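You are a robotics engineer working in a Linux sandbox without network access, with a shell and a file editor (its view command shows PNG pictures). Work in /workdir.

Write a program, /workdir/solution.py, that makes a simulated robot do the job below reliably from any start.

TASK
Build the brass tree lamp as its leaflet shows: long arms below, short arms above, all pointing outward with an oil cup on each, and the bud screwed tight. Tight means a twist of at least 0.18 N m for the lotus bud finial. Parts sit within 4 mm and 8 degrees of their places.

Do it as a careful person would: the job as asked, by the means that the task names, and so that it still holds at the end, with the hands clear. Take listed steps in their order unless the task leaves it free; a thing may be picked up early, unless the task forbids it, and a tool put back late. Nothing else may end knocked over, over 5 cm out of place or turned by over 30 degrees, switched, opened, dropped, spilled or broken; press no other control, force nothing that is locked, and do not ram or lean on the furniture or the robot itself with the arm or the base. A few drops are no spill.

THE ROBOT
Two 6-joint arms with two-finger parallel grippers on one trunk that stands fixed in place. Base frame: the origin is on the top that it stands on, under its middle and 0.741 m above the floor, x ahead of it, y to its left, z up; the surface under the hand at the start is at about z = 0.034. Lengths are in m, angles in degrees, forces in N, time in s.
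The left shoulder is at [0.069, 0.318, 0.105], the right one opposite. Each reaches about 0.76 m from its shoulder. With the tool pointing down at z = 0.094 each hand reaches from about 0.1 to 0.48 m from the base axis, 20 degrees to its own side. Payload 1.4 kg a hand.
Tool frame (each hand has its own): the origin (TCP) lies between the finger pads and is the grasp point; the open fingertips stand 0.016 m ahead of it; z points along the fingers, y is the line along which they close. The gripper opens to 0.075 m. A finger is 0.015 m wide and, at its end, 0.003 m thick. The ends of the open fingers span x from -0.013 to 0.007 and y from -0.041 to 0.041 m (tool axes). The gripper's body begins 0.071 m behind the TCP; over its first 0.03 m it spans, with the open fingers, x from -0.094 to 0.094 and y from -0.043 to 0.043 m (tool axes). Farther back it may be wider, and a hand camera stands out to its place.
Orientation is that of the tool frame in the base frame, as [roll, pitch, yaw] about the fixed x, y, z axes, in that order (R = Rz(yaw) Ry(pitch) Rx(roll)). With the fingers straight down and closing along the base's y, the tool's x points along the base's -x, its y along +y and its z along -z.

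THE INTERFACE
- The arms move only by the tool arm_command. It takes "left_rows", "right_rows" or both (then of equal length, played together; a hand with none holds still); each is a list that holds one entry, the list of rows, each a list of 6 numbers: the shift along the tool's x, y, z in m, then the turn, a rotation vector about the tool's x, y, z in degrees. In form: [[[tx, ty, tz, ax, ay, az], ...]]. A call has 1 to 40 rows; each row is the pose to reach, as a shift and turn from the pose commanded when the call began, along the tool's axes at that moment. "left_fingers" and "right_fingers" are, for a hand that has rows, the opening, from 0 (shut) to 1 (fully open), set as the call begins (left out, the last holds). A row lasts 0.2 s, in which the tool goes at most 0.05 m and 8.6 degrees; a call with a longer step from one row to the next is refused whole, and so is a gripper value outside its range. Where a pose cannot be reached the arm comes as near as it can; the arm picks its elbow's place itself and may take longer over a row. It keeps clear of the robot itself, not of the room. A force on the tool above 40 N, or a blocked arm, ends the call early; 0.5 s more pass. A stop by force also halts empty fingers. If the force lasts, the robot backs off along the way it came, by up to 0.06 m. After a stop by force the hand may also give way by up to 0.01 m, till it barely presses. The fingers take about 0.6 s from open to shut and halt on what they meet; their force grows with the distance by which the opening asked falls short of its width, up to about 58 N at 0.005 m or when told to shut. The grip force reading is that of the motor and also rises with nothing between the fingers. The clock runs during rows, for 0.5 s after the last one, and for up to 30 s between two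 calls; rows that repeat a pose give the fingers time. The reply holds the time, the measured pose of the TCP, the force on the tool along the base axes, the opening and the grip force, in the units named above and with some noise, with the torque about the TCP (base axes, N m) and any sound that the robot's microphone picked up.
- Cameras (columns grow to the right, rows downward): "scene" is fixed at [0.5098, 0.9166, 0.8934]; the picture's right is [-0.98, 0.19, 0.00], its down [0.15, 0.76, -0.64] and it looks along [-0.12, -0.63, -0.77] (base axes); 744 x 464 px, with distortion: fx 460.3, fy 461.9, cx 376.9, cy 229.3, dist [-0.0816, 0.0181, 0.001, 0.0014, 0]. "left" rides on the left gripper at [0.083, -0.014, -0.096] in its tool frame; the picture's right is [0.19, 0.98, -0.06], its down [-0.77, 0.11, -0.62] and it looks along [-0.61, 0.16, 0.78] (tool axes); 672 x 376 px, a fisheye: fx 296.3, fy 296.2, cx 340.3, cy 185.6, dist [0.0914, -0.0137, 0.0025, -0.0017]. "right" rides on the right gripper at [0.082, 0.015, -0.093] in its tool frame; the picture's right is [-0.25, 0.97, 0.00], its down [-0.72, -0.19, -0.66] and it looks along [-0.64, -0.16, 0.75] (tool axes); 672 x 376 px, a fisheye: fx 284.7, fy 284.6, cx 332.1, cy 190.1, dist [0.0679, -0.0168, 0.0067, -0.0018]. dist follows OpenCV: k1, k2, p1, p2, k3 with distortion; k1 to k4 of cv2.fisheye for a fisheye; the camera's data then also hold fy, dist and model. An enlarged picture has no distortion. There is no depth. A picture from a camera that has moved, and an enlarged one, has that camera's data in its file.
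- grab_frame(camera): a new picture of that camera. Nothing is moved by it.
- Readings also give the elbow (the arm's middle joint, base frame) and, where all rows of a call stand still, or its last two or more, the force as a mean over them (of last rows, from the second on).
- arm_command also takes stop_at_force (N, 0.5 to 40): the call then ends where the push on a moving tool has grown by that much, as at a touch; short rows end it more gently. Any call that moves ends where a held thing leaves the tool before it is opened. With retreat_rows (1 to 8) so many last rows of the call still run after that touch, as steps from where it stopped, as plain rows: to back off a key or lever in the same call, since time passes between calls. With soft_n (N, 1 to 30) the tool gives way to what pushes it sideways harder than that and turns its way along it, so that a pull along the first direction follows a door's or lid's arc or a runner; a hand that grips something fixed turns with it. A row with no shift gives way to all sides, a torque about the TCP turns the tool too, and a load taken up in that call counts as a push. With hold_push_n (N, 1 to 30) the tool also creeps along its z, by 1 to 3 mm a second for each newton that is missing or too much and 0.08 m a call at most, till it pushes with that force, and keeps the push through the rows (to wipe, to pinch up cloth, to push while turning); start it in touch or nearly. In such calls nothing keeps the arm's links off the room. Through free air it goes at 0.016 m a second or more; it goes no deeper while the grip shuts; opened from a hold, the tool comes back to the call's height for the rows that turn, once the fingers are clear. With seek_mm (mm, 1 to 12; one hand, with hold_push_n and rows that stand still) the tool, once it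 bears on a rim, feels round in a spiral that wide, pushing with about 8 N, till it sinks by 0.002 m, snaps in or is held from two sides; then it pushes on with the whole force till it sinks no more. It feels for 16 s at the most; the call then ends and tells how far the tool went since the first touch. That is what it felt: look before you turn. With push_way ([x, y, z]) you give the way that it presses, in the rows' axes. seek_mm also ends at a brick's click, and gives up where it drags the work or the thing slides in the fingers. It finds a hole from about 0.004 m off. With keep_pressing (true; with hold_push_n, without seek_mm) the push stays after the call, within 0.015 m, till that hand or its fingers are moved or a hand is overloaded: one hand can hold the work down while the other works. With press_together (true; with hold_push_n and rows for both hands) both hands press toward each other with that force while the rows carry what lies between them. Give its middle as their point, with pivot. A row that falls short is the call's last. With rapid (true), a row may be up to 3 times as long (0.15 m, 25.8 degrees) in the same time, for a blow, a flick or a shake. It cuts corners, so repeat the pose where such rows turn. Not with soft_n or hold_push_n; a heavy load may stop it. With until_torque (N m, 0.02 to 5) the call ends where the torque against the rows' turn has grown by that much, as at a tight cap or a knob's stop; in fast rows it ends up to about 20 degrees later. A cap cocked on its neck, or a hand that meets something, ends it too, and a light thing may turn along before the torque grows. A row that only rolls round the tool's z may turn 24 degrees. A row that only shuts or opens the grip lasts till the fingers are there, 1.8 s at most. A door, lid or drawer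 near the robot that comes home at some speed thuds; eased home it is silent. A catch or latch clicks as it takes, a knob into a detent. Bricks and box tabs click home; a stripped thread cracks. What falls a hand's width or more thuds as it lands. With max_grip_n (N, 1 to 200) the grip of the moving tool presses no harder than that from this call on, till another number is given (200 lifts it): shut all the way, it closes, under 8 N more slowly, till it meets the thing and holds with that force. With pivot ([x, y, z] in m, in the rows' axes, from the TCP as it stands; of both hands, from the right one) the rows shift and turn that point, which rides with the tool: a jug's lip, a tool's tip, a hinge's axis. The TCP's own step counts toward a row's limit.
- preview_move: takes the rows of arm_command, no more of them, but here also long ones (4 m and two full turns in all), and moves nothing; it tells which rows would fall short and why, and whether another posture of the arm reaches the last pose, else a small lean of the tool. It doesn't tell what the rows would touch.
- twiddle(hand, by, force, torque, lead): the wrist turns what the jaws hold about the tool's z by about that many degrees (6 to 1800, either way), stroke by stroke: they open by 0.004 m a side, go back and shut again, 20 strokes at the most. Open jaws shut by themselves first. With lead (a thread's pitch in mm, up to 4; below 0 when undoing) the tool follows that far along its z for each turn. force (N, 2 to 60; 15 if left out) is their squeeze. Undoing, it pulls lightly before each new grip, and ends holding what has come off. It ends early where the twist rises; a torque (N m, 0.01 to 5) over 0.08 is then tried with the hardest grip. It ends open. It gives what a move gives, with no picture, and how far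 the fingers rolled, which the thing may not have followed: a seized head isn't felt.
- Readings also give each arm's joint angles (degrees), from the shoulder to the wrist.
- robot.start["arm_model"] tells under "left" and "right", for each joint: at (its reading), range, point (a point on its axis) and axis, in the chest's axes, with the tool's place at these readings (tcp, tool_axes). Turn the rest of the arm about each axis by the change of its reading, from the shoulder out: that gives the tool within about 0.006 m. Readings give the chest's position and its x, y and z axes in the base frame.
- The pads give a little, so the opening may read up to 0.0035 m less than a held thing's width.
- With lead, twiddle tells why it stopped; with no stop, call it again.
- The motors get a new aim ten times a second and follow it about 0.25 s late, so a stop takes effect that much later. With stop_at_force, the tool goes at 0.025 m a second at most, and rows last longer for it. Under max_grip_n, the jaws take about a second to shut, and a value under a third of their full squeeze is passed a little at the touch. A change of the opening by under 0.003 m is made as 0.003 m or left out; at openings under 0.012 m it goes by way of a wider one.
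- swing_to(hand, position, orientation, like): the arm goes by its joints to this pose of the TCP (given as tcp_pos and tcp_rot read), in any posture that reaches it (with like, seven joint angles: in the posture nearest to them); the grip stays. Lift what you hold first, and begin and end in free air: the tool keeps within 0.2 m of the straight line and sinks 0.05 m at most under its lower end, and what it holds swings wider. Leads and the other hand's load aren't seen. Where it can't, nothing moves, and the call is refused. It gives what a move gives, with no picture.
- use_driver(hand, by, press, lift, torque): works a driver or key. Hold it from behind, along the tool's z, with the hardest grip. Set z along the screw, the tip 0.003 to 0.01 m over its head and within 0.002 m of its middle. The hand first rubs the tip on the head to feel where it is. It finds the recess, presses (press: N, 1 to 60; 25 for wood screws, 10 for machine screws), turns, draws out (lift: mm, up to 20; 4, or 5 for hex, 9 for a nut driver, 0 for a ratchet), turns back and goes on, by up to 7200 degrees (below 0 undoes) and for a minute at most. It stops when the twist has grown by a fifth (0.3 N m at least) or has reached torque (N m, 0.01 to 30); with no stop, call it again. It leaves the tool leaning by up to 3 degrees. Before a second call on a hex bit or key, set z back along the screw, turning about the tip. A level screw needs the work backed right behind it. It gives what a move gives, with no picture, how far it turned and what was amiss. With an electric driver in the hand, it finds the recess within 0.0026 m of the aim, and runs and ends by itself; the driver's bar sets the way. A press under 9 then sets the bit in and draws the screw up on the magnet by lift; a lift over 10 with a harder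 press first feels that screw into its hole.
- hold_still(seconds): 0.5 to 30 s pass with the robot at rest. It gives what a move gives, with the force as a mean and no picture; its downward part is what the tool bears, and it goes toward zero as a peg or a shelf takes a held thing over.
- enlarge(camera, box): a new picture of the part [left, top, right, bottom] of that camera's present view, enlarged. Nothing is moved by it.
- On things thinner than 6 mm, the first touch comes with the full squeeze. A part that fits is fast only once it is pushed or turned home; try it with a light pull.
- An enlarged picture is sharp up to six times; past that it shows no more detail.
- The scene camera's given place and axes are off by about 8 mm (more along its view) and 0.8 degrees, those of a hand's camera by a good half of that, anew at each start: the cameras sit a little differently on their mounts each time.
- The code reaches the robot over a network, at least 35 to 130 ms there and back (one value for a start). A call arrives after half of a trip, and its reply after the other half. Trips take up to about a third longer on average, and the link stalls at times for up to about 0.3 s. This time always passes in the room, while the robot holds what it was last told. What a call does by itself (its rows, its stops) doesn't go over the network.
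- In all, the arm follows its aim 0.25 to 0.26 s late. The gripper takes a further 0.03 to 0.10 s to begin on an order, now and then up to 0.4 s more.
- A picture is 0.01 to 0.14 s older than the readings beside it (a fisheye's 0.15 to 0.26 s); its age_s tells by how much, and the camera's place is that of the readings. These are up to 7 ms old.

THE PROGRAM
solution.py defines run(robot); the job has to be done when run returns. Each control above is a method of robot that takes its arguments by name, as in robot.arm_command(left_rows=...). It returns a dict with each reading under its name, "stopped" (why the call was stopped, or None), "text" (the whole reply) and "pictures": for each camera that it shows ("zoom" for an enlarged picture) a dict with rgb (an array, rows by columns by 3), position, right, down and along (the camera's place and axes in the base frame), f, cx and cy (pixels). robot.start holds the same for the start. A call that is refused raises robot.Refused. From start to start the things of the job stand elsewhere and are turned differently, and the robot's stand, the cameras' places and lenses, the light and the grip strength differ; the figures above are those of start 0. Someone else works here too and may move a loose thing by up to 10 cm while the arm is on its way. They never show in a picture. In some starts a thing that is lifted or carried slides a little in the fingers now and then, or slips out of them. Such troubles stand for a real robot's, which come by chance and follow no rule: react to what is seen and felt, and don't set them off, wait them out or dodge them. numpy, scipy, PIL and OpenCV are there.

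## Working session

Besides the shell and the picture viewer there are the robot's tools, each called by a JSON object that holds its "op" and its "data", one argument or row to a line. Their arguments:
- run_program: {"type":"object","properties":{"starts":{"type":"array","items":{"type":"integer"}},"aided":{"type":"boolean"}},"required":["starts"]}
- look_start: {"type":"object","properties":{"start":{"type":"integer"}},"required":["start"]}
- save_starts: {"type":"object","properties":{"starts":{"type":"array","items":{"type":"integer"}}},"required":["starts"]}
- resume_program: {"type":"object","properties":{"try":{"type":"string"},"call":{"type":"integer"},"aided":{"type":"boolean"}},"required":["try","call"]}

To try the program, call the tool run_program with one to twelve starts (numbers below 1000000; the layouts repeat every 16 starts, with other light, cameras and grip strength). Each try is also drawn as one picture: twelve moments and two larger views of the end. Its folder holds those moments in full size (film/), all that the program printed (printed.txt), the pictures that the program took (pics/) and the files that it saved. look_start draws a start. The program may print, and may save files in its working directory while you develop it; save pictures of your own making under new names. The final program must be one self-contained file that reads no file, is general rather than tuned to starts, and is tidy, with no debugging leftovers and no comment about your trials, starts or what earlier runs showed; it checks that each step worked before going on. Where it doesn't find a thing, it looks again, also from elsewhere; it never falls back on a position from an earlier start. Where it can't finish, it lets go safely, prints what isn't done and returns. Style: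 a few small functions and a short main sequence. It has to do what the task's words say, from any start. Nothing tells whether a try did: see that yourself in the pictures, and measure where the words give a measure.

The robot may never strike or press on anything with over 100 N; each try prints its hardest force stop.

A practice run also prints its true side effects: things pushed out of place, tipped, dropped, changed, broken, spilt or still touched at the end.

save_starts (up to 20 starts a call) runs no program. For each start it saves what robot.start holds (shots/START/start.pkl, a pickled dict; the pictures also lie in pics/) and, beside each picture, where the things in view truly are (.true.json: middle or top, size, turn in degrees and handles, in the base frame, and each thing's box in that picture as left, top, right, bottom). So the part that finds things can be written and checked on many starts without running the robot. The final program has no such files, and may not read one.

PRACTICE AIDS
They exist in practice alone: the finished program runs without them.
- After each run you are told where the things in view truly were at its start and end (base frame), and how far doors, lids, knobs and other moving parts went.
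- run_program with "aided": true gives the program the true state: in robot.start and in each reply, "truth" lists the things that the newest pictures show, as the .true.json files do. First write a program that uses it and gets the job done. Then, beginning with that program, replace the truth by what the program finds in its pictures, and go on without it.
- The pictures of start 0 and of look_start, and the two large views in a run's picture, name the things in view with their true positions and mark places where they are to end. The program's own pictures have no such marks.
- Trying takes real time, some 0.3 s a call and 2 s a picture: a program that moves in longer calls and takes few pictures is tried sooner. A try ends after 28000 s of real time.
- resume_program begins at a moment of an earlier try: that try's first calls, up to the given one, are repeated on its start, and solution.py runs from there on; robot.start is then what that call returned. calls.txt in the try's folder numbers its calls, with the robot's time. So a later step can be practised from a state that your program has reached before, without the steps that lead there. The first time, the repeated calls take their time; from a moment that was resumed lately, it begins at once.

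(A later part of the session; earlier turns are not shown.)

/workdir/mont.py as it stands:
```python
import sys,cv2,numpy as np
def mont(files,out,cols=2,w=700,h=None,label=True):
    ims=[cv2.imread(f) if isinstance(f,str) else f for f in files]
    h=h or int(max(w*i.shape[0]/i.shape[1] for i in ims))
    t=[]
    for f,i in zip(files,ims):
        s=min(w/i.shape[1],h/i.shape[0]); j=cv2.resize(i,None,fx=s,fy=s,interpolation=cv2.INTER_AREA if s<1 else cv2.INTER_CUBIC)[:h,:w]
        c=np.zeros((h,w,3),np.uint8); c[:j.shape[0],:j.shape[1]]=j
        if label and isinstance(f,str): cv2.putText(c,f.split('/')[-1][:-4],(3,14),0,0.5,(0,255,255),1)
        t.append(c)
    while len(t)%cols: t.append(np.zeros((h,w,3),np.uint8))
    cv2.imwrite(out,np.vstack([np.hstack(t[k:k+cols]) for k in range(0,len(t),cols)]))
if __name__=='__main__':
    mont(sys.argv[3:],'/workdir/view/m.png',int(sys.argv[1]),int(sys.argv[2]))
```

```bash
cd /workdir/src; cat 10_geometry.py 20_arm.py 60_room.py
```

```text
"""Builds the brass tree lamp. Lengths are in metres and angles in degrees, unless noted."""
from collections import Counter, namedtuple
from contextlib import suppress
from copy import copy
from functools import cache, cached_property
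from itertools import combinations, product
from operator import itemgetter

import cv2
import numpy as np
from numpy.linalg import inv, norm
from scipy import ndimage, sparse
from scipy.interpolate import CubicSpline
from scipy.linalg import block_diag
from scipy.sparse.csgraph import dijkstra
from scipy.spatial import ConvexHull, cKDTree
from scipy.spatial.distance import cdist
from scipy.spatial.transform import Rotation

X, Y, Z = np.eye(3)
MM = 0.001
RNG = np.random.default_rng(0)
first = itemgetter(0)


class Setback(Exception):
    """A step did not work out; it may be tried again from a fresh look."""


# ---------------------------------------------------------------- poses (4 x 4, any batch shape)

def screw(v):
    """The pose made of the shift v[:3] and the rotation vector v[3:]."""
    v = np.asarray(v, float)
    T = shift(v[..., :3])
    R = Rotation.from_rotvec(v[..., 3:].reshape(-1, 3), degrees=True).as_matrix()
    T[..., :3, :3] = R.reshape(v.shape[:-1] + (3, 3))
    return T


def unscrew(T):
    v = Rotation.from_matrix(T[..., :3, :3].reshape(-1, 3, 3)).as_rotvec(degrees=True)
    return np.concatenate([T[..., :3, 3], v.reshape(T.shape[:-2] + (3,))], -1)


def shift(p):
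    T = np.tile(np.eye(4), np.shape(p)[:-1] + (1, 1))
    T[..., :3, 3] = p
    return T


def turn(axis, angle):
    a = np.radians(angle)[..., None, None]
    K = np.zeros((4, 4))
    K[:3, :3] = np.cross(np.eye(3), axis)
    return np.eye(4) + np.sin(a) * K + (1 - np.cos(a)) * (K @ K)


def any_way(points):
    """Poses at the points, turned at random."""
    return screw(np.c_[points, Rotation.random(len(points), RNG).as_rotvec(degrees=True)])


def apply(T, points):
    return points @ np.swapaxes(T[..., :3, :3], -1, -2) + T[..., None, :3, 3]


def unit(v):
    return v / (norm(v, axis=-1, keepdims=True) + 1e-12)


def through(poses, length, angle):
    """Poses on the straight way from each pose to the next, at most that length and angle apart."""
    steps = []
    for A, B in zip(poses, poses[1:]):
        move = unscrew(inv(A) @ B)
        count = int(max(norm(move[:3]) / length, norm(move[3:]) / angle)) + 1
        steps += [*A @ screw(np.outer(np.arange(1, count + 1) / count, move))]
    return np.array(steps)


def grid(*axes):
    return np.stack(np.meshgrid(*axes, indexing="ij"), -1)


def thin(points, step):
    """One of the points for each cube of that size."""
    return points[np.unique(np.round(points / step) @ [1, 1e4, 1e8], return_index=True)[1]]
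# ---------------------------------------------------------------- the arms

LINKS = [((0, 0, 0.105), Z), ((0.02, 0, 0), Y), ((0, 0, 0.264), Y),
         ((0.245, 0, 0.06), Y), ((0.074, 0, 0), Z), ((0, 0, 0), X)]
FLANGE = shift([0.1663, 0, -0.044]) @ turn(Y, 90)
LIMITS = np.array([[-145, -88, -71, -88, -88, -118], [145, 118, 85, 88, 88, 118]])
MASSES = [(1, 1.47, (0, 0, 0.132)), (2, 0.98, (0.12, 0, 0.054)), (3, 0.47, (0.06, 0, 0.055)),
          (4, 0.4, (0.035, 0, 0)), (6, 0.7, (-0.04, 0, -0.1))]
WIDEST, FINGERTIP = 0.075, 0.016
FRICTION = np.array([0.2, 0.55, -0.7, 0.55, 0.55, 0.55])
GIVE = np.array([0.18, 0.18, 0.18, 3.3, 4.7, 4.7])  # degrees per N m

# How an arm may differ from its readings: a rigid move, joint zeros, flex per N m, camera bracket.
ERROR_MEAN = np.r_[np.zeros(12), 0, 0.05, 0.055, 0.33, 0.57, 0, np.zeros(6)]
ERROR_SPREAD = np.r_[[15 * MM] * 3, 1.5, 1.5, 0.7, 0.7, 1, 1, 3, 3, 3, 1e-3, 0.02, 0.02, 0.05, 0.1, 1e-3,
                     4 * MM, 4 * MM, 8 * MM, [0.45] * 3]


def link_frames(stand, q):
    """The frames of the six links and of the tool."""
    frames = [stand]
    for i, (offset, axis) in enumerate(LINKS):
        frames.append(frames[-1] @ shift(offset) @ turn(axis, q[..., i]))
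    return frames[1:] + [frames[-1] @ FLANGE]


def joint_angles(stand, T):
    """Inverse kinematics. A pose beyond reach gives an elbow angle outside LIMITS."""
    T = inv(stand) @ T @ inv(FLANGE)
    heading = np.degrees(np.arctan2(T[..., 1, 3], T[..., 0, 3]))
    T = turn(Z, -heading) @ T
    pitch = np.arctan2(-T[..., 2, 0], T[..., 0, 0])
    out = T[..., 0, 3] - 0.02 - 0.074 * np.cos(pitch)
    up = T[..., 2, 3] - 0.105 + 0.074 * np.sin(pitch)
    upper, fore = 0.264, np.hypot(0.245, 0.06)
    bend = np.arccos(np.clip((out**2 + up**2 - upper**2 - fore**2) / (2 * upper * fore), -1, 1))
    shoulder = np.arctan2(out, up) - np.arctan2(fore * np.sin(bend), upper + fore * np.cos(bend))
    elbow = bend - np.arctan2(0.245, 0.06)
    W = turn(Y, -np.degrees(pitch)) @ T
    rest = [shoulder, elbow, pitch - shoulder - elbow,
            np.arctan2(W[..., 1, 0], W[..., 0, 0]), np.arctan2(W[..., 2, 1], W[..., 2, 2])]
    return np.stack([heading, *np.degrees(rest)], -1)


def gravity_torques(frames, masses=MASSES):
    torques = np.zeros(frames[0].shape[:-2] + (6,))
    for link, mass, centre in masses:
        for i, (_, axis) in enumerate(LINKS[:link + 1]):
            lever = (frames[link] @ [*centre, 1] - frames[i][..., 3])[..., :3]
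            moment = np.cross(lever, -9.81 * mass * Z)
            torques[..., i] += (moment * (frames[i][..., :3, :3] @ axis)).sum(-1)
    return torques


def balls(start, end, radius, spacing=1.2):
    """A row of balls (x, y, z, radius), given in mm."""
    count = int(np.ceil(norm(np.subtract(end, start)) / (spacing * radius))) + 1
    return np.c_[np.linspace(start, end, count), np.full(count, radius)] * MM


def moved(T, spheres):
    centres = apply(T, spheres[..., :3])
    return np.concatenate([centres, np.broadcast_to(spheres[..., 3:], centres.shape[:-1] + (1,))], -1)


def finger_balls():
    rows, z = [], 14.3
    while z > -72:
        radius = np.interp(z, [-66, -12, 14.3], [14, 3.6, 1.7])
        heel = np.interp(z, [-66, -43, 16], [-94, -55, -5])
        rows.append(balls((5.5 - radius, radius, z), (heel + radius, radius, z), radius, 1.6))
        z -= 1.7 * radius
    return np.vstack(rows)


FINGER = finger_balls()
PALM = np.vstack([balls((-78, y, -88), (-8, y, -88), 20) for y in (-28, 0, 28)]
                 + [balls((-44, 0, -120), (-44, 0, -175), 36)])
ELBOW = MM * np.array([(x, y, z, 42) for x, z in ((0, 0), (30, 45), (70, 60)) for y in (-30, 30)])
LIMBS = {1: balls((0, 0, 70), (0, 0, 264), 47), 2: np.vstack([ELBOW, balls((105, 0, 58), (245, 0, 60), 43)]),
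         3: balls((74, 0, 62), (74, 0, 62), 42)}
POLE = np.vstack([balls((0, 0, 10), (0, 0, 60), 66), balls((0, 0, 50), (-200, 0, 600), 58)])


class Hand:
    """One arm with its gripper and camera. Poses and joint angles are the true ones, as far as
    the errors of its readings are known."""

    def __init__(self, robot, name):
        self.robot, self.name, self.reply = robot, name, robot.start
        self.stand = shift([0.06, 0.3 if name == "left" else -0.3, 0])
        self.lens = robot.start["pictures"][name]
        self.bracket = inv(self.reading) @ camera_pose(self.lens)
        self.set_errors(ERROR_MEAN)
        self.forget_aim()
        self.opening = self.read("opening")
        self.mate = self.load = self.grip = None
        back = (self.bracket @ [0, 0, -0.014, 1])[:3] / MM
        self.palm = np.vstack([PALM, balls(back, back, 21), balls(back, (-15, 0, -135), 11)])
        self.gaze = balls(back, (0, 0, 0), 12)
        self.base = moved(self.stand, np.vstack(
            [balls((0, 0, 30), (0, 0, 120), 66), balls((0, -70, 40), (0, 70, 40), 54, 0.5)]
            + [balls((x, -95, -6), (x, 95, -6), 18) for x in (-26, 0, 26)]))

    def set_errors(self, errors):
        self.errors = errors
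        self.mount = self.bracket @ screw(errors[18:])

    def read(self, name):
        return np.array(self.reply[f"{self.name}_{name}"])

    @property
    def reading(self):
        T = shift(self.read("tcp_pos"))
        T[:3, :3] = Rotation.from_euler("xyz", self.read("tcp_rot"), degrees=True).as_matrix()
        return T

    @property
    def pose(self):
        return self.true_pose(self.reading)

    @property
    def q(self):
        return self.joints(self.pose)

    def tool(self, q):
        return link_frames(self.stand, np.asarray(q, float))[-1]

    def joints(self, T):
        return joint_angles(self.stand, T)

    def bend(self, q):
        """How far the joints truly are from these readings. The rigid part fades at full stretch."""
        frames = link_frames(np.eye(4), q)
        axes = np.stack([T[..., :3, :3] @ axis for T, (_, axis) in zip(frames, LINKS)], -1)
        origins = np.stack([T[..., :3, 3] for T in frames[:6]], -1)
        moves = np.concatenate([np.radians(np.cross(origins, axes, axis=-2)), axes], -2)
        rigid = inv(moves + 1e-9 * np.eye(6)) @ self.errors[:6]
        rigid /= np.abs(rigid / 8.6).max(-1, keepdims=True).clip(1)
        return rigid + self.errors[6:12] + self.errors[12:18] * gravity_torques(frames)

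    def unbent(self, q, rounds=5):
        read = q
        for _ in range(rounds):
            read = (q - self.bend(read)).clip(LIMITS[0] - 4)
        return read

    def true_pose(self, reading):
        q = self.joints(reading)
        return self.tool(q + self.bend(q))

    def slack(self, q):
        """Degrees left to the nearest joint limit, or to the wrist standing over the shoulder."""
        a, b, c = np.moveaxis(np.radians(np.cumsum(q[..., 1:4], -1)), -1, 0)
        wrist = 0.02 + 0.264 * np.sin(a) + 0.245 * np.cos(b) + 0.06 * np.sin(b) + 0.074 * np.cos(c)
        left = np.minimum(np.minimum(q - LIMITS[0], LIMITS[1] - q).min(-1), (wrist - 0.05) * 200)
        read = self.unbent(q[left > 0], 1)
        left[left > 0] = np.minimum(left[left > 0], np.minimum(read - LIMITS[0], LIMITS[1] - read).min(-1))
        return left

    def gripper(self, opening):
        """The balls that cover fingers, palm and camera, in the tool frame."""
        finger = FINGER + [0, opening / 2, 0, 0]
        return np.vstack([finger, finger * [1, -1, 1, 1], self.palm])

    def carried(self):
        """The balls that cover what it holds, in the tool frame."""
        return self.load and moved(inv(self.grip), self.load.shape.balls)

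    def body(self, q, opening, load=None):
        """The balls that cover the gripper, a load and the arm."""
        frames = link_frames(self.stand, q)
        front = self.gripper(opening) if load is None else np.vstack([self.gripper(opening), load])
        return np.concatenate([moved(frames[-1], front)]
                              + [moved(frames[i], limb) for i, limb in LIMBS.items()], -2)

    def bulk(self, q=None):
        """What the other arm has to keep out of: only fingers and load may be approached closely."""
        body = self.body(self.q if q is None else q, self.opening, self.carried())
        body[..., 3] += 0.02 * (body[..., 3] > 0.015)
        return body.reshape(-1, 4)

    def play(self, poses, **options):
        """Run through the poses, one a row."""
        aims = self.tool(self.unbent(self.joints(np.array(poses))) + self.trim)
        aims, self.goal = through([self.aim, *aims], 0.049, 8.5), poses[-1]
        for i in range(0, len(aims), 20):
            self.command(aims[i:i + 20], **options)

    def command(self, aims, **options):
        rows = unscrew(inv(self.aim) @ aims)
        self.reply = self.robot.arm_command(**{f"{self.name}_rows": [rows.tolist()]}, **options)
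        self.mate.reply, self.aim = self.reply, aims[-1]
        if stopped := self.reply["stopped"] or "out of reach" in self.reply["text"]:
            self.forget_aim()
        if thing := self.load:
            thing.pose = self.pose @ inv(self.grip)
            if self.read("opening") < 0.4 * self.opening or "left the tool" in self.reply["text"]:
                self.load, thing.lost = None, True
                raise Setback(f"the {thing.kind} slipped from the fingers")
        if stopped and "torque grew" not in self.reply["text"]:
            raise Setback(f"the {self.name} arm was stopped: {self.reply['stopped'] or 'out of reach'}")

    def forget_aim(self):
        self.goal, self.aim, self.trim, self.aim_known = self.pose, self.reading, np.zeros(6), False

    def anchor(self):
        """Rows count from the last aim, which a stop leaves unknown: set it anew, in free air."""
        if not self.aim_known:
            self.forget_aim()
            with suppress(self.robot.Refused):
                self.reply = self.robot.swing_to(
                    hand=self.name, position=self.read("tcp_pos").tolist(),
                    orientation=self.read("tcp_rot").tolist(), like=self.read("joint angles").tolist())
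                self.aim_known = True

    def sweep(self, goal):
        """Turn all joints evenly to the goal, in rows as long as they may be, and ease in."""
        q = np.linspace(self.joints(self.goal), goal, 200)
        steps = unscrew(inv(self.tool(q[:-1])) @ self.tool(q[1:]))
        effort = np.maximum(norm(steps[:, :3], axis=1) / 0.046, norm(steps[:, 3:], axis=1) / 8)
        total = np.r_[0, np.cumsum(np.maximum(effort, np.abs(q[1] - q[0]).max() / 14))]
        marks = np.linspace(0, total[-1], int(total[-1]) + 2)[1:]
        marks = np.r_[marks[:-1], total[-1] - marks[0] * np.array([0.3, 0, 0])]
        self.play(self.tool(np.stack([np.interp(marks, total, a) for a in q.T], -1)))

    def follow(self, route):
        self.anchor()
        self.trim = np.zeros(6)
        for goal in route:
            self.sweep(goal)

    def glide(self, *goals, tremble=True):
        """Go straight from goal to goal, and shake off the joints' friction with a fading tremble."""
        poses = through([self.goal, *goals], 0.01, 5)
        swings = np.linspace(1, 0, 8) * (-1)**np.arange(8) if tremble else [0]
        self.play([*poses, *self.tool(self.joints(poses[-1]) + np.outer(swings, FRICTION))])

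    def settle(self, goal):
        """Glide to a goal in free air, and make up for the sag under the load."""
        for gain in (0.9, 0.6, 0.4, 0.3):
            self.glide(goal)
            if not 0.8 * MM < norm((self.pose - goal)[:3, 3]) < 0.015:
                break
            self.trim = self.trim + gain * (self.joints(goal) - self.q)

    def press(self, poses, force):
        """Run through the poses while bearing down, and go on bearing down."""
        self.play(poses, hold_push_n=force, push_way=(-self.aim[2, :3]).tolist(), keep_pressing=True)

    def relax(self):
        """Stop pushing."""
        self.play([self.pose])

    def set_fingers(self, opening, **options):
        self.command(np.array([self.aim]), **{f"{self.name}_fingers": min(opening / WIDEST, 1)},
                     **options)
        self.opening = float(self.read("opening"))

    def enlarge(self, box):
        return self.robot.enlarge(camera=self.name, box=[int(v) for v in box])["pictures"]["zoom"]

    def look(self, points):
        """A picture enlarged round the points."""
        height, width = self.lens["rgb"].shape[:2]
        rays = unit(apply(inv(self.pose @ self.mount), points))
        angle = np.arccos(rays[:, 2:])
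        pixels = (unit(rays[:, :2]) * angle * (1 + self.lens["dist"][0] * angle**2)
                  * self.lens["f"] + [self.lens["cx"], self.lens["cy"]])
        half = np.clip(np.ptp(pixels, axis=0).max() / 2 + 18, 45, 150)
        centre = np.clip((pixels.min(0) + pixels.max(0)) / 2, half, [width - half, height - half])
        return View(self, self.enlarge([*centre - half, *centre + half]))

    def look_round(self):
        """All that the camera sees beyond the fingers, pieced together from enlarged pictures."""
        wide = dict(rgb=np.zeros((600, 1400, 3), np.uint8), f=480, cx=700, cy=460)
        for left in (50, 382, 216):
            tile = self.enlarge([left, 0, left + 240, 240])
            k = wide["f"] / tile["f"]
            M = np.array([[k, 0, wide["cx"] - k * tile["cx"]], [0, k, wide["cy"] - k * tile["cy"]]])
            cv2.warpAffine(tile["rgb"], M, (1400, 600), wide["rgb"], borderMode=cv2.BORDER_TRANSPARENT)
        return View(self, {**tile, **wide})
# ---------------------------------------------------------------- the room, and ways through it

SHELF_TOP, LEAFLET_FOOT, LEAFLET_LEAN, WALL = 0.038, 0.025, np.radians(30), 0.225
OVER_ALL, OVER_PARTS = 0.21, 0.07
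PARKED = np.array([0, -42, 0, 62, 0, 0])


class Room:
    """What is known of the table, the shelf with the leaflet behind it, the things and the hands."""

    def __init__(self, robot):
        self.robot = robot
        self.hands = left, right = Hand(robot, "left"), Hand(robot, "right")
        left.mate, right.mate = right, left
        self.height, self.cruise, self.size = 0.0, OVER_ALL, 1.0
        self.ahead, self.edge = X, np.inf
        self.things, self.places, self.shapes = [], [], {}
        self.twist, self.failures = 0.0, 0

    @property
    def lamp(self):
        return [thing for thing in self.things if thing.seat or thing.kind == "foot"]

    @property
    def blocks(self):
        return [thing for thing in self.things if "block" in thing.kind]

    @property
    def held(self):
        return [hand.load for hand in self.hands if hand.load]

    @property
    def loose(self):
        return [t for t in self.things if t.kind in PARTS and not t.seat and t not in self.held]

    def shelf_gap(self, points):
        """Distance to the shelf, to the leaflet's plane and to the wall."""
        past, up = points @ self.ahead - self.edge, points[..., 2] - self.height - SHELF_TOP
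        leaflet = up * np.sin(LEAFLET_LEAN) - (past - LEAFLET_FOOT) * np.cos(LEAFLET_LEAN)
        return np.minimum(np.maximum(-past, np.minimum(up, leaflet)), WALL - past)


def nearest_hand(room, point):
    return min(room.hands, key=lambda hand: norm(hand.stand[:3, 3] - point))


def ball_gap(spheres, others):
    """The least distance from each set of spheres to any of the others."""
    flat = spheres.reshape(-1, 4)
    gaps = [(cdist(some[:, :3], others[:, :3]) - others[:, 3]).min(1) - some[:, 3]
            for some in np.array_split(flat, len(flat) // 1000 + 1)]
    return np.concatenate(gaps).reshape(spheres.shape[:-1]).min(-1)


class Space:
    """The room as one arm meets it: above a floor and without some things; the other arm counts
    where it is, unless this one is alone, and in the postures `mate_at`."""

    def __init__(self, room, hand, floor=0, without=(), alone=False, mate_at=()):
        self.room, self.hand, self.floor = room, hand, room.height + floor
        self.caution = room.failures % 5 * 5 * MM
        robot = np.vstack([np.vstack([hand.mate.base, POLE]) + [0, 0, 0, 0.01 + self.caution], [0, 0, -1, 0],
                           *map(hand.mate.bulk, mate_at if alone else [hand.mate.q, *mate_at])])
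        self.bulk, self.fingers = robot[robot[:, 3] > 0.015], robot[robot[:, 3] <= 0.015]
        cloud = np.vstack([-Z] + [t.cloud for t in room.things if t not in (*without, *room.held)])
        self.things = cKDTree(cloud, 32, balanced_tree=False)

    def clearance(self, spheres):
        """The least distance from each set of spheres to the things and the shelf, up to 30 mm."""
        centres, radii = spheres[..., :3], spheres[..., 3]
        gaps = self.room.shelf_gap(centres)
        for some, bound in ((radii < 0.015, 0.045), (radii >= 0.015, 0.08)):
            far = self.things.query(centres[some], distance_upper_bound=bound)[0]
            gaps[some] = np.minimum(gaps[some], far)
        return (gaps - radii).min(-1).clip(None, 0.03)

    def gaps(self, q, opening=None, load=None):
        """For each set of joint angles, how far the arm is from the things, the floor, the rest of
        the robot, itself and its limits."""
        hand = self.hand
        if opening is None:
            opening, load = hand.opening, hand.carried()
        gaps, slack = np.full((*q.shape[:-1], 7), -1.0), hand.slack(q)
        if (able := slack > -8).any():
            body = hand.body(q[able], opening, load)
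            front = body[:, :-sum(map(len, LIMBS.values()))]
            beside = moved(inv(link_frames(hand.stand, q[able])[1]), front)
            lowest = (front[..., 2] - front[..., 3] * np.where(front[..., 3] < 0.015, 1.3, 1)).min(1)
            gaps[able] = np.c_[self.clearance(body), lowest - self.floor,
                               ball_gap(body, self.bulk), ball_gap(body, self.fingers),
                               ball_gap(front, hand.base) - self.caution, ball_gap(beside, LIMBS[1]) - 0.01,
                               0.015 + slack[able] * MM]
        return gaps

    def gap(self, q, opening=None):
        return self.gaps(q, opening).min(-1)

    def route(self, goal, margin):
        """Joint angles to pass on the way to the goal: the shortest free way in a random net, if any."""
        ends = np.array([self.hand.q, goal])
        tight = self.gaps(ends) - MM

        def free(q):
            needed = (tight + margin / 21 * cdist(q, ends)[..., None]).min(1).clip(None, margin)
            return (self.gaps(q) > needed).all(1)

        def line(a, b):
            return np.linspace(a, b, int(np.abs(a - b).max() / 1.5) + 3)[1:-1]

        if free(line(*ends)).all():
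            return [goal]
        raised = [ends * [1, k, k, k, k, 1] + (1 - k) * PARKED for k in (0.7, 0.35, 0)]
        nodes = np.vstack([ends, *raised])
        nodes = np.vstack([*raised] + [RNG.normal(q, s, (25, 6)) for q in nodes for s in (8, 25)])
        nodes = np.vstack([ends, nodes[free(nodes)]])
        lengths, checked = cdist(*[nodes * [1, 1, 1, 0.7, 0.5, 0.3]] * 2) + 20, set()
        for _ in range(1500):
            before, path = dijkstra(lengths, indices=1, return_predecessors=True)[1], [0]
            while before[path[-1]] >= 0:
                path.append(before[path[-1]])
            if len(path) == 1:
                break
            for i, j in set(zip(path, path[1:])) - checked:
                q = line(nodes[i], nodes[j])
                if not (free(q[::7]).all() and free(q).all()):
                    lengths[i, j] = lengths[j, i] = 0
                    break
                checked.add((i, j))
            else:
                return nodes[path[1:]]
        return []


def travel(room, hand, goal, making_way=False):
    """Move an arm freely to the joint angles. If need be the other makes way, and a narrow way will do."""
    if np.abs(goal - hand.q).max() < 1.5:
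        return None
    for margin in (15, 15, 8, 4, 4):
        if len(route := Space(room, hand, room.cruise).route(goal, margin * MM)):
            return hand.follow(route)
        if not making_way:
            travel(room, hand.mate, PARKED, making_way=True)
    raise Setback(f"the {hand.name} arm finds no free way")


def arrange(room, hand, goal, mate_goal):
    """Move both arms. The first comes back if it had to make way for its mate."""
    for arm, q in ((hand, goal), (hand.mate, mate_goal), (hand, goal)):
        travel(room, arm, q)
```

```bash
cd /workdir/src; cat 75_sight.py 80_plan.py 85_handle.py
```

```text
# ---------------------------------------------------------------- closer looks

def vantage(room, hand, points, others=(), mate_at=()):
    """Joint angles from which the hand's camera sees the points best, from another side than the
    other eyes, and which leave the other arm room for its postures. The last may hide the points."""
    middle = points.mean(0)
    targets = RNG.uniform([-1, -0.5, 1], [1, -0.1, 1], (40000, 3)) * RNG.uniform(0.15, 0.35, (40000, 1))
    q = hand.joints(any_way(middle + 0 * targets) @ shift(-targets) @ inv(hand.mount))
    q = np.vstack([hand.q, q[hand.slack(q) > 4], RNG.uniform(*0.9 * LIMITS, (1000, 6))])
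    cameras = hand.tool(q) @ hand.mount
    rays = cameras[:, :3, 3] - middle
    x, y, z = -(rays[:, None] @ cameras[:, :3, :3])[:, 0].T
    worth = (np.abs(x) < z) & (np.abs(y + 0.3 * z) < 0.2 * z) & (rays[:, 2] > 0.3 * z) & (z > 0.15)
    worth = (worth + 1e-3) / (0.1 + norm(rays, axis=1)) / (400 + np.abs(q - hand.q).max(1))
    for eye in others:
        worth *= norm(np.cross(unit(rays), unit(eye - middle)), axis=1).clip(0, 0.9)
    space, best = Space(room, hand, room.cruise, alone=True, mate_at=mate_at), (0, None)
    screens = [moved(t.pose, t.shape.balls * [1, 1, 1, 2]) for t in room.things]
    screens = np.vstack(screens + [hand.mate.body(at, hand.mate.opening) for at in mate_at[-1:]])
    screens = screens[(cdist(screens[:, :3], points).min(1) > 0.012) | (screens[:, 3] > 5 * MM)]
    for some in np.array_split(np.argsort(-worth), 40):
        some = some[worth[some] > best[0]]
        for i in some[space.gap(q[some]) > 0.018]:
            shown = 0.05 + np.mean(~behind(screens, points, cameras[i, :3, 3]))
            best = max(best, (worth[i] * shown**3, i), key=first)
    if not best[0]:
        raise Setback(f"the {hand.name} camera finds no place to look from")
    return q[best[1]]


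def in_fingers(hand):
    """The moves by which a held thing may be off. One that was lost from sight may have swung far."""
    swing = (7, 9, 7) if hand.load.lost else (3, 4, 3)
    return leeway(hand.grip @ shift(0.01 * Z), 1.2 * MM, 0.5 * MM, 1.2 * MM, *swing)


def spots(thing):
    return apply(thing.pose, thing.shape.balls[:, :3])


def sight(room, hands, spreads, points=None):
    """Look at the points, or else at the first thing, and place the things there anew."""
    points = spots(next(iter(spreads))) if points is None else points
    place_anew(room, [hand.look(points) for hand in hands], spreads)


def glimpse(room, hand, thing, doubt):
    """Look where a thing lies on the table, unless it is hidden from the hand's camera."""
    view, before = hand.look(spots(thing)), thing.centre
    if view.shows(spots(thing), set(room.things) - {thing}).mean() > 0.15:
        place_anew(room, [view], {thing: level(thing, doubt * MM, doubt, 0.3 * doubt * MM, 0.5)})
    if norm(thing.centre - before) > 8 * MM:
        thing.handy = False
        raise Setback(f"the {thing.kind} has moved")


def place_anew(room, views, spreads):
    """Fit the things to the views, searching ever more widely; one that does not fit is lost."""
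    things = list(spreads)
    before, results = [thing.pose for thing in things], []
    for wider in (1, 2, 3, 4, 6, 6):
        fit({thing: wider * spreads[thing] for thing in things}, views, room.things, at_odds=len(views) > 1)
        qualities = [thing.quality for thing in things]
        results.append((np.mean(qualities) - 0.01 * wider, qualities, [thing.pose for thing in things]))
        for thing, pose in zip(things, before):
            thing.pose = pose
        if min(qualities) > 0.7:
            break
    _, qualities, poses = max(results, key=first)
    for thing, quality in zip(things, qualities):
        thing.lost = quality < 0.42
        if thing.lost:
            raise Setback(f"the {thing.kind} is not where it should be")
    for thing, pose in zip(things, poses):
        thing.pose = pose
    for hand in room.hands:
        if hand.load in things:
            hand.grip = inv(hand.load.pose) @ hand.pose
# ---------------------------------------------------------------- choosing grips

TAKE, RELEASE = 12 * MM, 7 * MM
HAND_OVER = 4
ALL_ROUND = np.arange(0, 360, 15)

# The leaflet's steps. A kind goes on a carrier so many mm out and up, at these angles. It clears
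# the carrier when `depth` mm above its seat, and fits it closely over the last `snug` mm.
Step = namedtuple("Step", "kind carrier out up angles depth snug")
STEPS = [Step("large cross", "foot", 0, 66, [0], 118, 79),
         Step("long arm", "large cross", 19, 22, [0, 90, 180, 270], 21, 21),
         Step("cup", "long arm", 88, 28, [0], 12, 11),
         Step("spacer", "foot", 0, 88, [0], 96, 57),
         Step("small cross", "foot", 0, 147, [45], 37, 22),
         Step("short arm", "small cross", 16.8, 22, [0, 90, 180, 270], 21, 21),
         Step("cup", "short arm", 54, 28, [0], 12, 11),
         Step("bud", "small cross", 0, 30, [0], 7, 7)]


def arm_pinches(curve, straights):
    """By collar, tenon or dish, by the tube's sides, and across it where it is too straight to roll."""
    pinches = [(0, 6.5, Y, 10, 4, 0), (0, 4.5, X, 10, 3.7, 0.3), (0, -12, X, 8, 3.7, 1)]
    pinches += [(curve(1)[0], 26.5, turn(Z, angle)[:3, 1], 21, 4, 12) for angle in range(0, 180, 20)]
    for t, angle in [*product(straights, [90]), *product([0.3, 0.45, 0.65], [0]), *product(straights[:2], [-35, 35])]:
        x, _, z = curve(t)
        line = turn(unit(curve(t, 1)), angle)[:3, 1]
        pinches.append((x, z, line, 10, 3.7 + 2.5 * t if angle == 90 else 7, x / 40 + 0.4 * bool(angle)))
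    return pinches


# At full stretch the fingers are nearly level, and a cup can only be had by its slanting wall.
LEVEL, WALL_SLANT = range(104, 134, 3), 14
BY_WALL = [(10.5, 23, side * turn(Y, -dip)[:3, 2], 21, 0, 50 - dip / 2, -90 - dip)
           for side in (1, -1) for dip in (25, 30, 35, 40, 50)]

# From these sides, the hand's camera sees nothing of the bud but its fluted end.
END_ON = range(200, 241)

# Where each kind may be pinched: x and z of the spot, the line of closing, the width there and how
# far the fingertips pass the spot (all in mm), how poor a hold that gives, and perhaps from where.
PINCHES = {
    "large cross": [(0, 12, Y, 54.5, 7, 0), (21, 12, Y, 16.4, 5, 0.8)],
    "small cross": [(0, 12, Y, 50, 7, 0), (19, 12, Y, 16.4, 5, 0.5)],
    "long arm": arm_pinches(LONG_ARM, [0.31, 0.45, 0.68]),
    "short arm": arm_pinches(SHORT_ARM, [0.13, 0.5, 0.7]),
    "cup": [(0, 26, Y, 43, 9, 0), (0, 2, Y, 23, 5, 3), (0, 28, Y, 43, 6, 1, *LEVEL), *BY_WALL],
    "spacer": [(0, 29.5, Y, 34, 10, 0), (0, 53, Y, 25, 6, 0.3), (0, 6, Y, 25, 6, 0.5),
               *[(0, 54, turn(X, roll)[:3, 1], 30, 12, 1 + abs(roll), *LEVEL) for roll in (0, 12, -12, 24, -24)]],
    "bud": [(0, z, Y, width, overlap, cost + 3 * (angle in END_ON), angle) for angle in range(0, 360, 10)
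            for z, width, overlap, cost in ((41, 30.5, 8, 0.3), (8, 20, 6, 0))]}


def symmetries(kind):
    return turn(Z, [0] if "arm" in kind else ALL_ROUND[::6] if "cross" in kind else ALL_ROUND)


def way_up(hand, T, height):
    """Tool poses that lead up. Far out, where the arm has no reach to spare, it swings as a whole."""
    heights = np.linspace(0, height, 4)[1:, None]
    side = np.cross(T[..., None, :3, 3] - hand.stand[:3, 3], Z)
    swing = unit(side) * heights * np.interp(norm(side, axis=-1, keepdims=True), [0.5, 0.62], [0, 90])
    ways = screw(np.concatenate([0 * swing, swing], -1)) @ T[..., None, :, :]
    ways[..., :3, 3] = T[..., None, :3, 3] + heights * Z
    return ways


def way_out(hand, T):
    """Tool poses that lead from a grip out to free air: back along the fingers, then up."""
    back = T[..., None, :, :] @ shift(np.outer([0, -0.012, -0.025], Z))
    return np.concatenate([back, way_up(hand, back[..., -1, :, :], 0.05)], -3)


def pokes(space, points):
    """Free tool poses, leaning every way they can, with the tips of the shut fingers on some of the points."""
    found, good = [], []
    for _ in range(60):
        angles = RNG.uniform([0, 110, 0], [360, 180, 360], (5000, 3))
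        if good:
            angles[:1000] = RNG.normal(RNG.choice(good, 1000), 8)
        heading, tilt, roll = angles.T
        poses = shift(RNG.choice(points, 5000)) @ turn(Z, heading) @ turn(Y, tilt) @ turn(Z, roll) @ shift(-FINGERTIP * Z)
        free = np.isfinite(effort(space, poses[:, None], 0))
        found, good = [*found, *poses[free]], [*good, *angles[free]]
        if len(found) > 800:
            break
    return np.reshape(found, (-1, 4, 4))


@cache
def all_grips(kind, shape):
    """The tool poses in a part's frame, by symmetry and pinch, that meet it nowhere else, with
    their widths and costs."""
    found = []
    for x, z, line, width, overlap, cost, *angles in PINCHES[kind]:
        width *= shape.size
        for way in (line, -line)[:1 if len(symmetries(kind)) > 4 else 2]:
            spot = shift(np.array([x, 0, z]) * MM * shape.size)
            spot[:3, :3] = Rotation.align_vectors(way, Y)[0].as_matrix()
            for grip in spot @ turn(Y, angles or np.arange(0, 360, 10)) @ shift([-1.2 * MM, 0, overlap * MM - FINGERTIP]):
                along, across, ahead = apply(inv(grip), shape.skin).T / MM
                across = across[(ahead < 17) & (along < 6.5) & (along > 0.85 * ahead - 19.5)
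                                & (np.abs(across) < width / 2 + 12)]
                if np.ptp(across) < width + 1.5:
                    middle = (across.min() + across.max()) / 2
                    found.append((grip @ shift(middle * MM * Y), round(np.ptp(across)) * MM, cost))
    grips, widths, costs = map(np.array, zip(*found))
    return symmetries(kind)[:, None] @ grips, widths, costs


def effort(space, ways, openings):
    """A cost for each way of the tool, which grows near obstacles and joint limits."""
    q = space.hand.joints(ways)
    slack = space.hand.slack(q).min(-1)
    gaps, openings = np.where(slack > 2, 1.0, 0), np.broadcast_to(openings, slack.shape)
    for step, opening in product(range(q.shape[-2]), np.unique(openings)):
        some = (gaps > MM) & (openings == opening)
        gaps[some] = np.minimum(gaps[some], space.gap(q[some][:, step], opening))
    return np.where(gaps > MM, 3 * MM / gaps.clip(MM) + 5 / slack.clip(2), np.inf)


def apart(hand, grip, width, grips, widths):
    """Which grips of the other hand leave this one room, on the same thing."""
    def padded(hand, opening):
        spheres = hand.gripper(opening)
        return spheres + np.outer(spheres[:, 3] > 0.015, [0, 0, 0, 0.012])

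    others = np.array([padded(hand.mate, w + TAKE) for w in widths])
    return ball_gap(moved(grips, others), moved(grip, padded(hand, width + RELEASE))) > 4 * MM


class Plan:
    """What it costs each hand to bring a step's part from each grip to one of the seats."""

    def __init__(self, room, step, seats):
        self.room, self.kind, self.seats = room, step.kind, seats
        self.depth, self.snug = step.depth * MM * room.size, step.snug * MM * room.size
        self.mouth = shift(("arm" not in step.kind) * self.depth * Z)
        self.grips, self.widths, self.costs = all_grips(step.kind, room.shapes[step.kind])
        self.direct = {hand: self.seating(hand, self.grips, self.widths).min((0, 1)) + self.costs
                       for hand in room.hands}
        self.to_go = {hand: self.via_mate(hand) for hand in room.hands}
        self.least = min(map(np.min, self.direct.values()))

    def seating(self, hand, grips, widths):
        """The cost of setting the part on each seat, with each grip; more where the camera is blind to it."""
        seated = np.array([carrier.pose @ place @ grips for carrier, place in self.seats])
        down = shift(np.outer([*np.arange(self.depth + 0.015, 0.005, -0.025), 0], Z)) @ seated[..., None, :, :]
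        space, widths = Space(self.room, hand, alone=True), np.broadcast_to(widths, seated.shape[:-2])
        costs = effort(space, np.concatenate([way_out(hand, seated), down], -3), widths + RELEASE)
        able = np.isfinite(costs)
        costs[able] = np.maximum(costs[able], effort(space, down[able], widths[able] - 5 * MM))
        ends = (down[..., 0, :, :] @ hand.mount)[able], (seated @ inv(grips) @ self.mouth)[able]
        gaze = np.linspace(*ends, 20, axis=1)[:, :-6, :, 3] * [1, 1, 1, 6 * MM]
        costs[able] += 0.8 * (space.clearance(gaze) < 0)
        return costs

    def via_mate(self, hand):
        costs = np.minimum(self.direct[hand], 2 * HAND_OVER + self.direct[hand].min())
        costs = np.minimum(costs, 3 * HAND_OVER + self.direct[hand.mate].min())
        for i in np.argsort(self.direct[hand.mate])[:8:2]:
            free = apart(hand.mate, self.grips[0, i], self.widths[i], self.grips, self.widths).any(0)
            costs[free] = np.minimum(costs[free], HAND_OVER + self.direct[hand.mate][i])
        return costs


def headroom(room, thing):
    """How far to lift a part: over the others, unless the lamp's arms are above it."""
    heights = np.linspace(0.02, OVER_PARTS, 6)
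    lifted = moved(shift(np.outer(heights, Z)) @ thing.pose, thing.shape.balls)
    branches = np.vstack([[0, 0, -1, 0]] + [moved(part.pose, part.shape.balls) for part in room.lamp[1:]])
    return np.min(heights - 0.01, where=ball_gap(lifted, branches) < 0.01, initial=OVER_PARTS)


def best_pick(room, thing, to_go=None):
    """The cost, hand, grip and width of the best way to take up a part; after failures, another."""
    (grips, widths, holds), options = all_grips(thing.kind, room.shapes[thing.kind]), []
    poses, lift = thing.pose @ grips, headroom(room, thing)
    for hand in room.hands:
        ways = np.concatenate([way_out(hand, poses), way_up(hand, poses, lift)], -3)
        costs = (effort(Space(room, hand, -2 * MM, alone=True), ways, widths + TAKE) + 0.2 * holds
                 + (to_go[hand] if to_go else 0) + 0.4 * room.failures * RNG.random(len(holds)))
        costs += 3 * (Space(room, hand, without=[thing]).clearance(moved(poses, hand.gaze)) < 0)
        best = np.unravel_index(costs.argmin(), costs.shape)
        options.append((costs[best], hand, grips[best], widths[best[1]]))
    return min(options, key=first)


def free_seats(room, step):
    taken = [(t.seat[0], t.seat[1][:2].tolist()) for t in room.lamp if t.kind == step.kind]
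    return [(carrier, place) for carrier in room.lamp if carrier.kind == step.carrier
            for place in turn(Z, step.angles) @ shift(np.array([step.out, 0, step.up]) * MM * room.size)
            if (carrier, place[:2].tolist()) not in taken]
# ---------------------------------------------------------------- taking, passing and seating parts

def reach(room, hand, pose):
    way = way_out(hand, pose)
    travel(room, hand, hand.joints(way[-1]))
    hand.settle(way[2])
    hand.glide(pose)


def grasp(hand, thing, grip, width):
    """Shut the fingers, which centre the part and swing it flat to their pads."""
    hand.set_fingers(0)
    up = grip[2, :3]
    askew = np.degrees(np.arcsin(up[1])) if thing.kind in ("cup", "spacer") else 0
    by_wall = abs(askew) > 30
    if not (2 * MM if by_wall else max(width - 8 * MM, 3.5 * MM)) < hand.opening < width + 6 * MM:
        hand.set_fingers(width + TAKE)
        raise Setback(f"the fingers missed the {thing.kind}")
    swing = turn(unit(np.cross(up, Y)), askew - by_wall * np.sign(askew) * WALL_SLANT)
    hand.grip = (grip @ screw(unscrew(inv(thing.pose @ grip) @ hand.pose) * [1, 0, 1, 0, 1, 0])
                 @ shift(7 * MM * Z) @ swing @ shift(-7 * MM * Z))


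def let_go(hand, opening):
    hand.load = None
    hand.set_fingers(opening)
    hand.glide(*way_out(hand, hand.pose)[2::3])


def pick(room, thing, hand, grip, width):
    travel(room, hand.mate, PARKED)
    hand.set_fingers(width + TAKE)
    travel(room, hand, hand.joints(way_out(hand, thing.pose @ grip)[-1]))
    glimpse(room, hand, thing, 2)
    try:
        hand.settle(way_out(hand, thing.pose @ grip)[2])
        hand.glide(thing.pose @ grip)
        glimpse(room, hand, thing, 1.5)
        if norm((hand.pose - thing.pose @ grip)[:3, 3]) > 5 * MM:
            raise Setback(f"the {thing.kind} has moved")
        grasp(hand, thing, grip, width)
    except Setback:
        let_go(hand, width + TAKE)
        raise
    hand.load = thing
    hand.glide(way_up(hand, hand.pose, headroom(room, thing))[-1])
    sight(room, [hand], {thing: in_fingers(hand)})


def meeting(room, giver, grip, opening):
    """Joint angles at which the giver offers its part, and at which the taker waits before it."""
    taker, back = giver.mate, shift(np.outer([0, -0.03, -0.06], Z))
    poses = any_way(RNG.uniform([0.15, -0.2, 0.13], [0.45, 0.2, 0.36], (6000, 3)))
    give, take = (hand.joints((poses @ g)[:, None] @ back) for hand, g in ((giver, giver.grip), (taker, grip)))
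    slack = np.minimum(giver.slack(give), taker.slack(take)).min(1)
    worth = slack.clip(None, 15) - 20 * poses[:, 2, 3] - np.abs(give[:, 0] - giver.q).max(1) / 30
    spaces = [Space(room, hand, room.cruise, alone=True) for hand in (giver, taker)]
    for i in [i for i in np.argsort(-worth) if slack[i] > 5][:100]:
        arms = taker.body(take[i, 0], opening)[2 * len(FINGER):], giver.bulk(give[i])
        if min(spaces[0].gap(give[i]).min(), spaces[1].gap(take[i], opening).min(), ball_gap(*arms) + 0.02) > 0.02:
            return give[i, 0], take[i, -1]
    return None


def hand_over(room, plan, giver):
    thing, taker = giver.load, giver.mate
    free = apart(giver, giver.grip, giver.opening + 2 * MM, plan.grips, plan.widths)
    costs = np.where(free & (plan.costs < 12.5), plan.to_go[taker], np.inf)
    costs += 2 * (plan.grips[..., :3, 2] @ giver.grip[:3, 2] - 0.3).clip(0)
    costs += 0.3 * RNG.random(free.shape) + 0.5 * room.failures * RNG.random(len(plan.widths))
    for i in np.argsort(costs, None)[:min(80, np.isfinite(costs).sum())]:
        grip, width = plan.grips.reshape(-1, 4, 4)[i], plan.widths[i % len(plan.widths)]
        if postures := meeting(room, giver, grip, width + TAKE):
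            break
    else:
        raise Setback(f"the hands find no way to pass the {thing.kind}")
    taker.set_fingers(width + TAKE)
    arrange(room, giver, *postures)
    sight(room, [taker, giver], {thing: level(thing, 1.5 * MM, 3, 1.5 * MM, 3)})
    try:
        taker.settle(thing.pose @ grip @ shift(-0.025 * Z))
        taker.glide(thing.pose @ grip)
        grasp(taker, thing, grip, width)
    except Setback:
        taker.glide(taker.pose @ shift(-0.06 * Z))
        raise
    giver.load, taker.load = None, thing
    giver.relax()
    giver.set_fingers(giver.opening + RELEASE + 2 * MM)
    giver.glide(giver.pose @ shift(-0.06 * Z))
    sight(room, [taker, giver], {thing: in_fingers(taker)})


def slide_on(hand, seated, plan):
    """Lower the part in short steps. Where it catches, shake it, and then lift it and try aside."""
    for height in np.arange(plan.snug + 3 * MM, plan.depth + 0.014, 0.013)[::-1]:
        hand.settle(shift(height * Z) @ seated)
    heights, aim = np.linspace(plan.snug - 4 * MM, -1.5 * MM, int(plan.snug / 0.008) + 2), seated
    for height in heights:
        for k in range(12):
            if k > 1:
                aside = np.r_[0.8 * MM * np.sqrt(k) * turn(Z, 137.5 * k)[:3, 0], 0, 0, 3 * np.sin(2 * k)]
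                aim = seated @ inv(hand.grip) @ screw(aside) @ hand.grip
                hand.glide(shift(2 * MM * Z) @ hand.pose, shift(((hand.pose - seated)[2, 3] + 3 * MM) * Z) @ aim)
            hand.glide(shift(height * Z) @ aim, tremble=k > 0 or height == heights[0])
            if (hand.pose - seated)[2, 3] < max(height + 2.5 * MM, 2 * MM):
                break
        else:
            raise Setback(f"the {plan.kind} does not slide on")


def line_up(room, hand, plan, seat, twist):
    """Bring the held part over its seat, watched by both cameras. Gives the tool's seated pose."""
    thing, watcher, (carrier, place) = hand.load, hand.mate, seat

    def over(height):
        return shift(height * Z) @ carrier.pose @ place @ twist @ hand.grip

    def joint():
        points = apply(over(plan.depth + 0.012) @ inv(hand.grip), thing.shape.balls[:, :3])
        points = np.vstack([points, spots(carrier)])
        return points[norm(points - (carrier.pose @ place @ plan.mouth)[:3, 3], axis=1) < 0.05]

    q = hand.joints(np.array([hand.pose, *way_out(hand, over(0)), over(plan.depth + 0.02)]))
    eyes = [over(plan.depth) @ hand.mount] + [watcher.pose @ watcher.mount] * bool(room.failures)
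    post, before = vantage(room, watcher, joint(), np.array(eyes)[:, :3, 3], q), carrier.pose
    arrange(room, watcher, post, q[-1])
    for _ in range(3):
        sight(room, [hand, watcher], {thing: in_fingers(hand), carrier: level(carrier, 1.5 * MM, 1, MM, 0.3)}, joint())
        if norm((carrier.pose - before)[:3, 3]) > 8 * MM and not room.failures:
            carrier.pose, room.lamp[0].lost = before, True
            raise Setback("the lamp has moved")
        if norm((hand.pose - over(0))[:2, 3]) < 5 * MM and norm(unscrew(inv(hand.pose) @ over(0))[3:]) < 3:
            break
        hand.glide(over(plan.depth + 0.015))
    for part in set(room.lamp) - {carrier}:
        part.pose = shift((carrier.pose - before)[:3, 3] * [1, 1, 0]) @ part.pose
    return over(0)


def check_seat(room, thing, seat):
    carrier, place = seat
    seen = [thing] if carrier.kind == "foot" else [thing, carrier]
    sight(room, room.hands, {part: level(part, MM, 2, MM, 1) for part in seen})
    off = inv(carrier.pose @ place) @ thing.pose
    if norm(off[:3, 3] * [0.5, 0.5, 1]) > 4 * MM or off[2, 2] < np.cos(np.radians(7)):
        thing.lost = True
        raise Setback(f"the {thing.kind} is not on its seat")


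def insert(room, hand, plan, seat, twist):
    thing, seated = hand.load, line_up(room, hand, plan, seat, twist)
    try:
        slide_on(hand, seated, plan)
        hand.relax()
        check_seat(room, thing, seat)
    except Setback:
        thing.seat = None if hand.load else seat
        hand.glide(shift((plan.depth + 0.02) * Z) @ seated)
        raise
    thing.seat = seat
    let_go(hand, hand.opening + RELEASE + MM)
    check_seat(room, thing, seat)


def deliver(room, plan):
    """Bring the part that one hand holds to a seat, passing it on where that hand cannot."""
    for _ in range(4):
        hand = next(hand for hand in room.hands if hand.load)
        twists = symmetries(plan.kind)
        costs = plan.seating(hand, twists @ hand.grip, hand.opening + MM)
        if costs.min() < HAND_OVER + plan.to_go[hand.mate].min():
            costs += 0.5 * room.failures * RNG.random(costs.shape)
            seat, twist = np.unravel_index(costs.argmin(), costs.shape)
            return insert(room, hand, plan, plan.seats[seat], twists[twist])
        hand_over(room, plan, hand)
    raise Setback(f"no grip brings the {plan.kind} to its place")
```

```bash
cd /workdir; python3 - <<E
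import os,re
d='runs/054_start118/'
z=sorted(int(f.split('_')[0]) for f in os.listdir(d+'pics') if f.endswith('zoom.png'))
c=[l.split() for l in open(d+'calls.txt') if 'enlarge' in l]
print(len(z),len(c))
print([(a[0],b) for a,b in zip(c,z) if 284<int(a[0])<330])
E
ls runs/054_start118/film
```

```text
458 458
[('287', 323), ('290', 326), ('293', 330), ('299', 336), ('300', 337), ('318', 356), ('319', 357), ('328', 367)]
00_0s.png
01_53s.png
02_113s.png
03_226s.png
04_402s.png
05_645s.png
06_1065s.png
07_1339s.png
08_1650s.png
09_2041s.png
10_2519s.png
11_2968s.png
```

```bash
cd /workdir; d=runs/054_start118/pics; python3 mont.py 3 520 $d/323_zoom.png $d/330_zoom.png $d/336_zoom.png $d/337_zoom.png $d/356_zoom.png $d/357_zoom.png; for n in 330 336 337 356 357; do cat $d/${n}_zoom.json; echo; done
```

```text
{"position": [0.3581, 0.1766, 0.1438], "right": [-0.1344, 0.9837, -0.1201], "down": [0.4722, 0.1702, 0.865], "along": [0.8712, 0.0595, -0.4873], "f": 1210.1, "cx": 289.1, "cy": 472.1, "age_s": 0.2}
{"position": [0.2054, -0.0931, 0.2513], "right": [-0.7873, -0.3811, 0.4847], "down": [0.6009, -0.6504, 0.4647], "along": [0.1381, 0.6571, 0.7411], "f": 1206.2, "cx": 410.2, "cy": 886.3, "age_s": 0.182}
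{"position": [0.2673, 0.1552, 0.271], "right": [0.5647, 0.0349, 0.8245], "down": [-0.6179, 0.6801, 0.3945], "along": [-0.547, -0.7323, 0.4056], "f": 1218.9, "cx": 281.9, "cy": 468.7, "age_s": 0.23}
{"position": [0.3915, 0.085, 0.3057], "right": [-0.9395, 0.29, -0.183], "down": [0.3422, 0.8231, -0.4532], "along": [0.0192, -0.4883, -0.8724], "f": 1449.1, "cx": 268.5, "cy": 763.1, "age_s": 0.23}
{"position": [0.3225, -0.1342, 0.1632], "right": [-0.8767, 0.453, -0.1618], "down": [-0.2893, -0.2279, 0.9297], "along": [0.3842, 0.862, 0.3308], "f": 1049.6, "cx": 356.7, "cy": 565.2, "age_s": 0.195}
```

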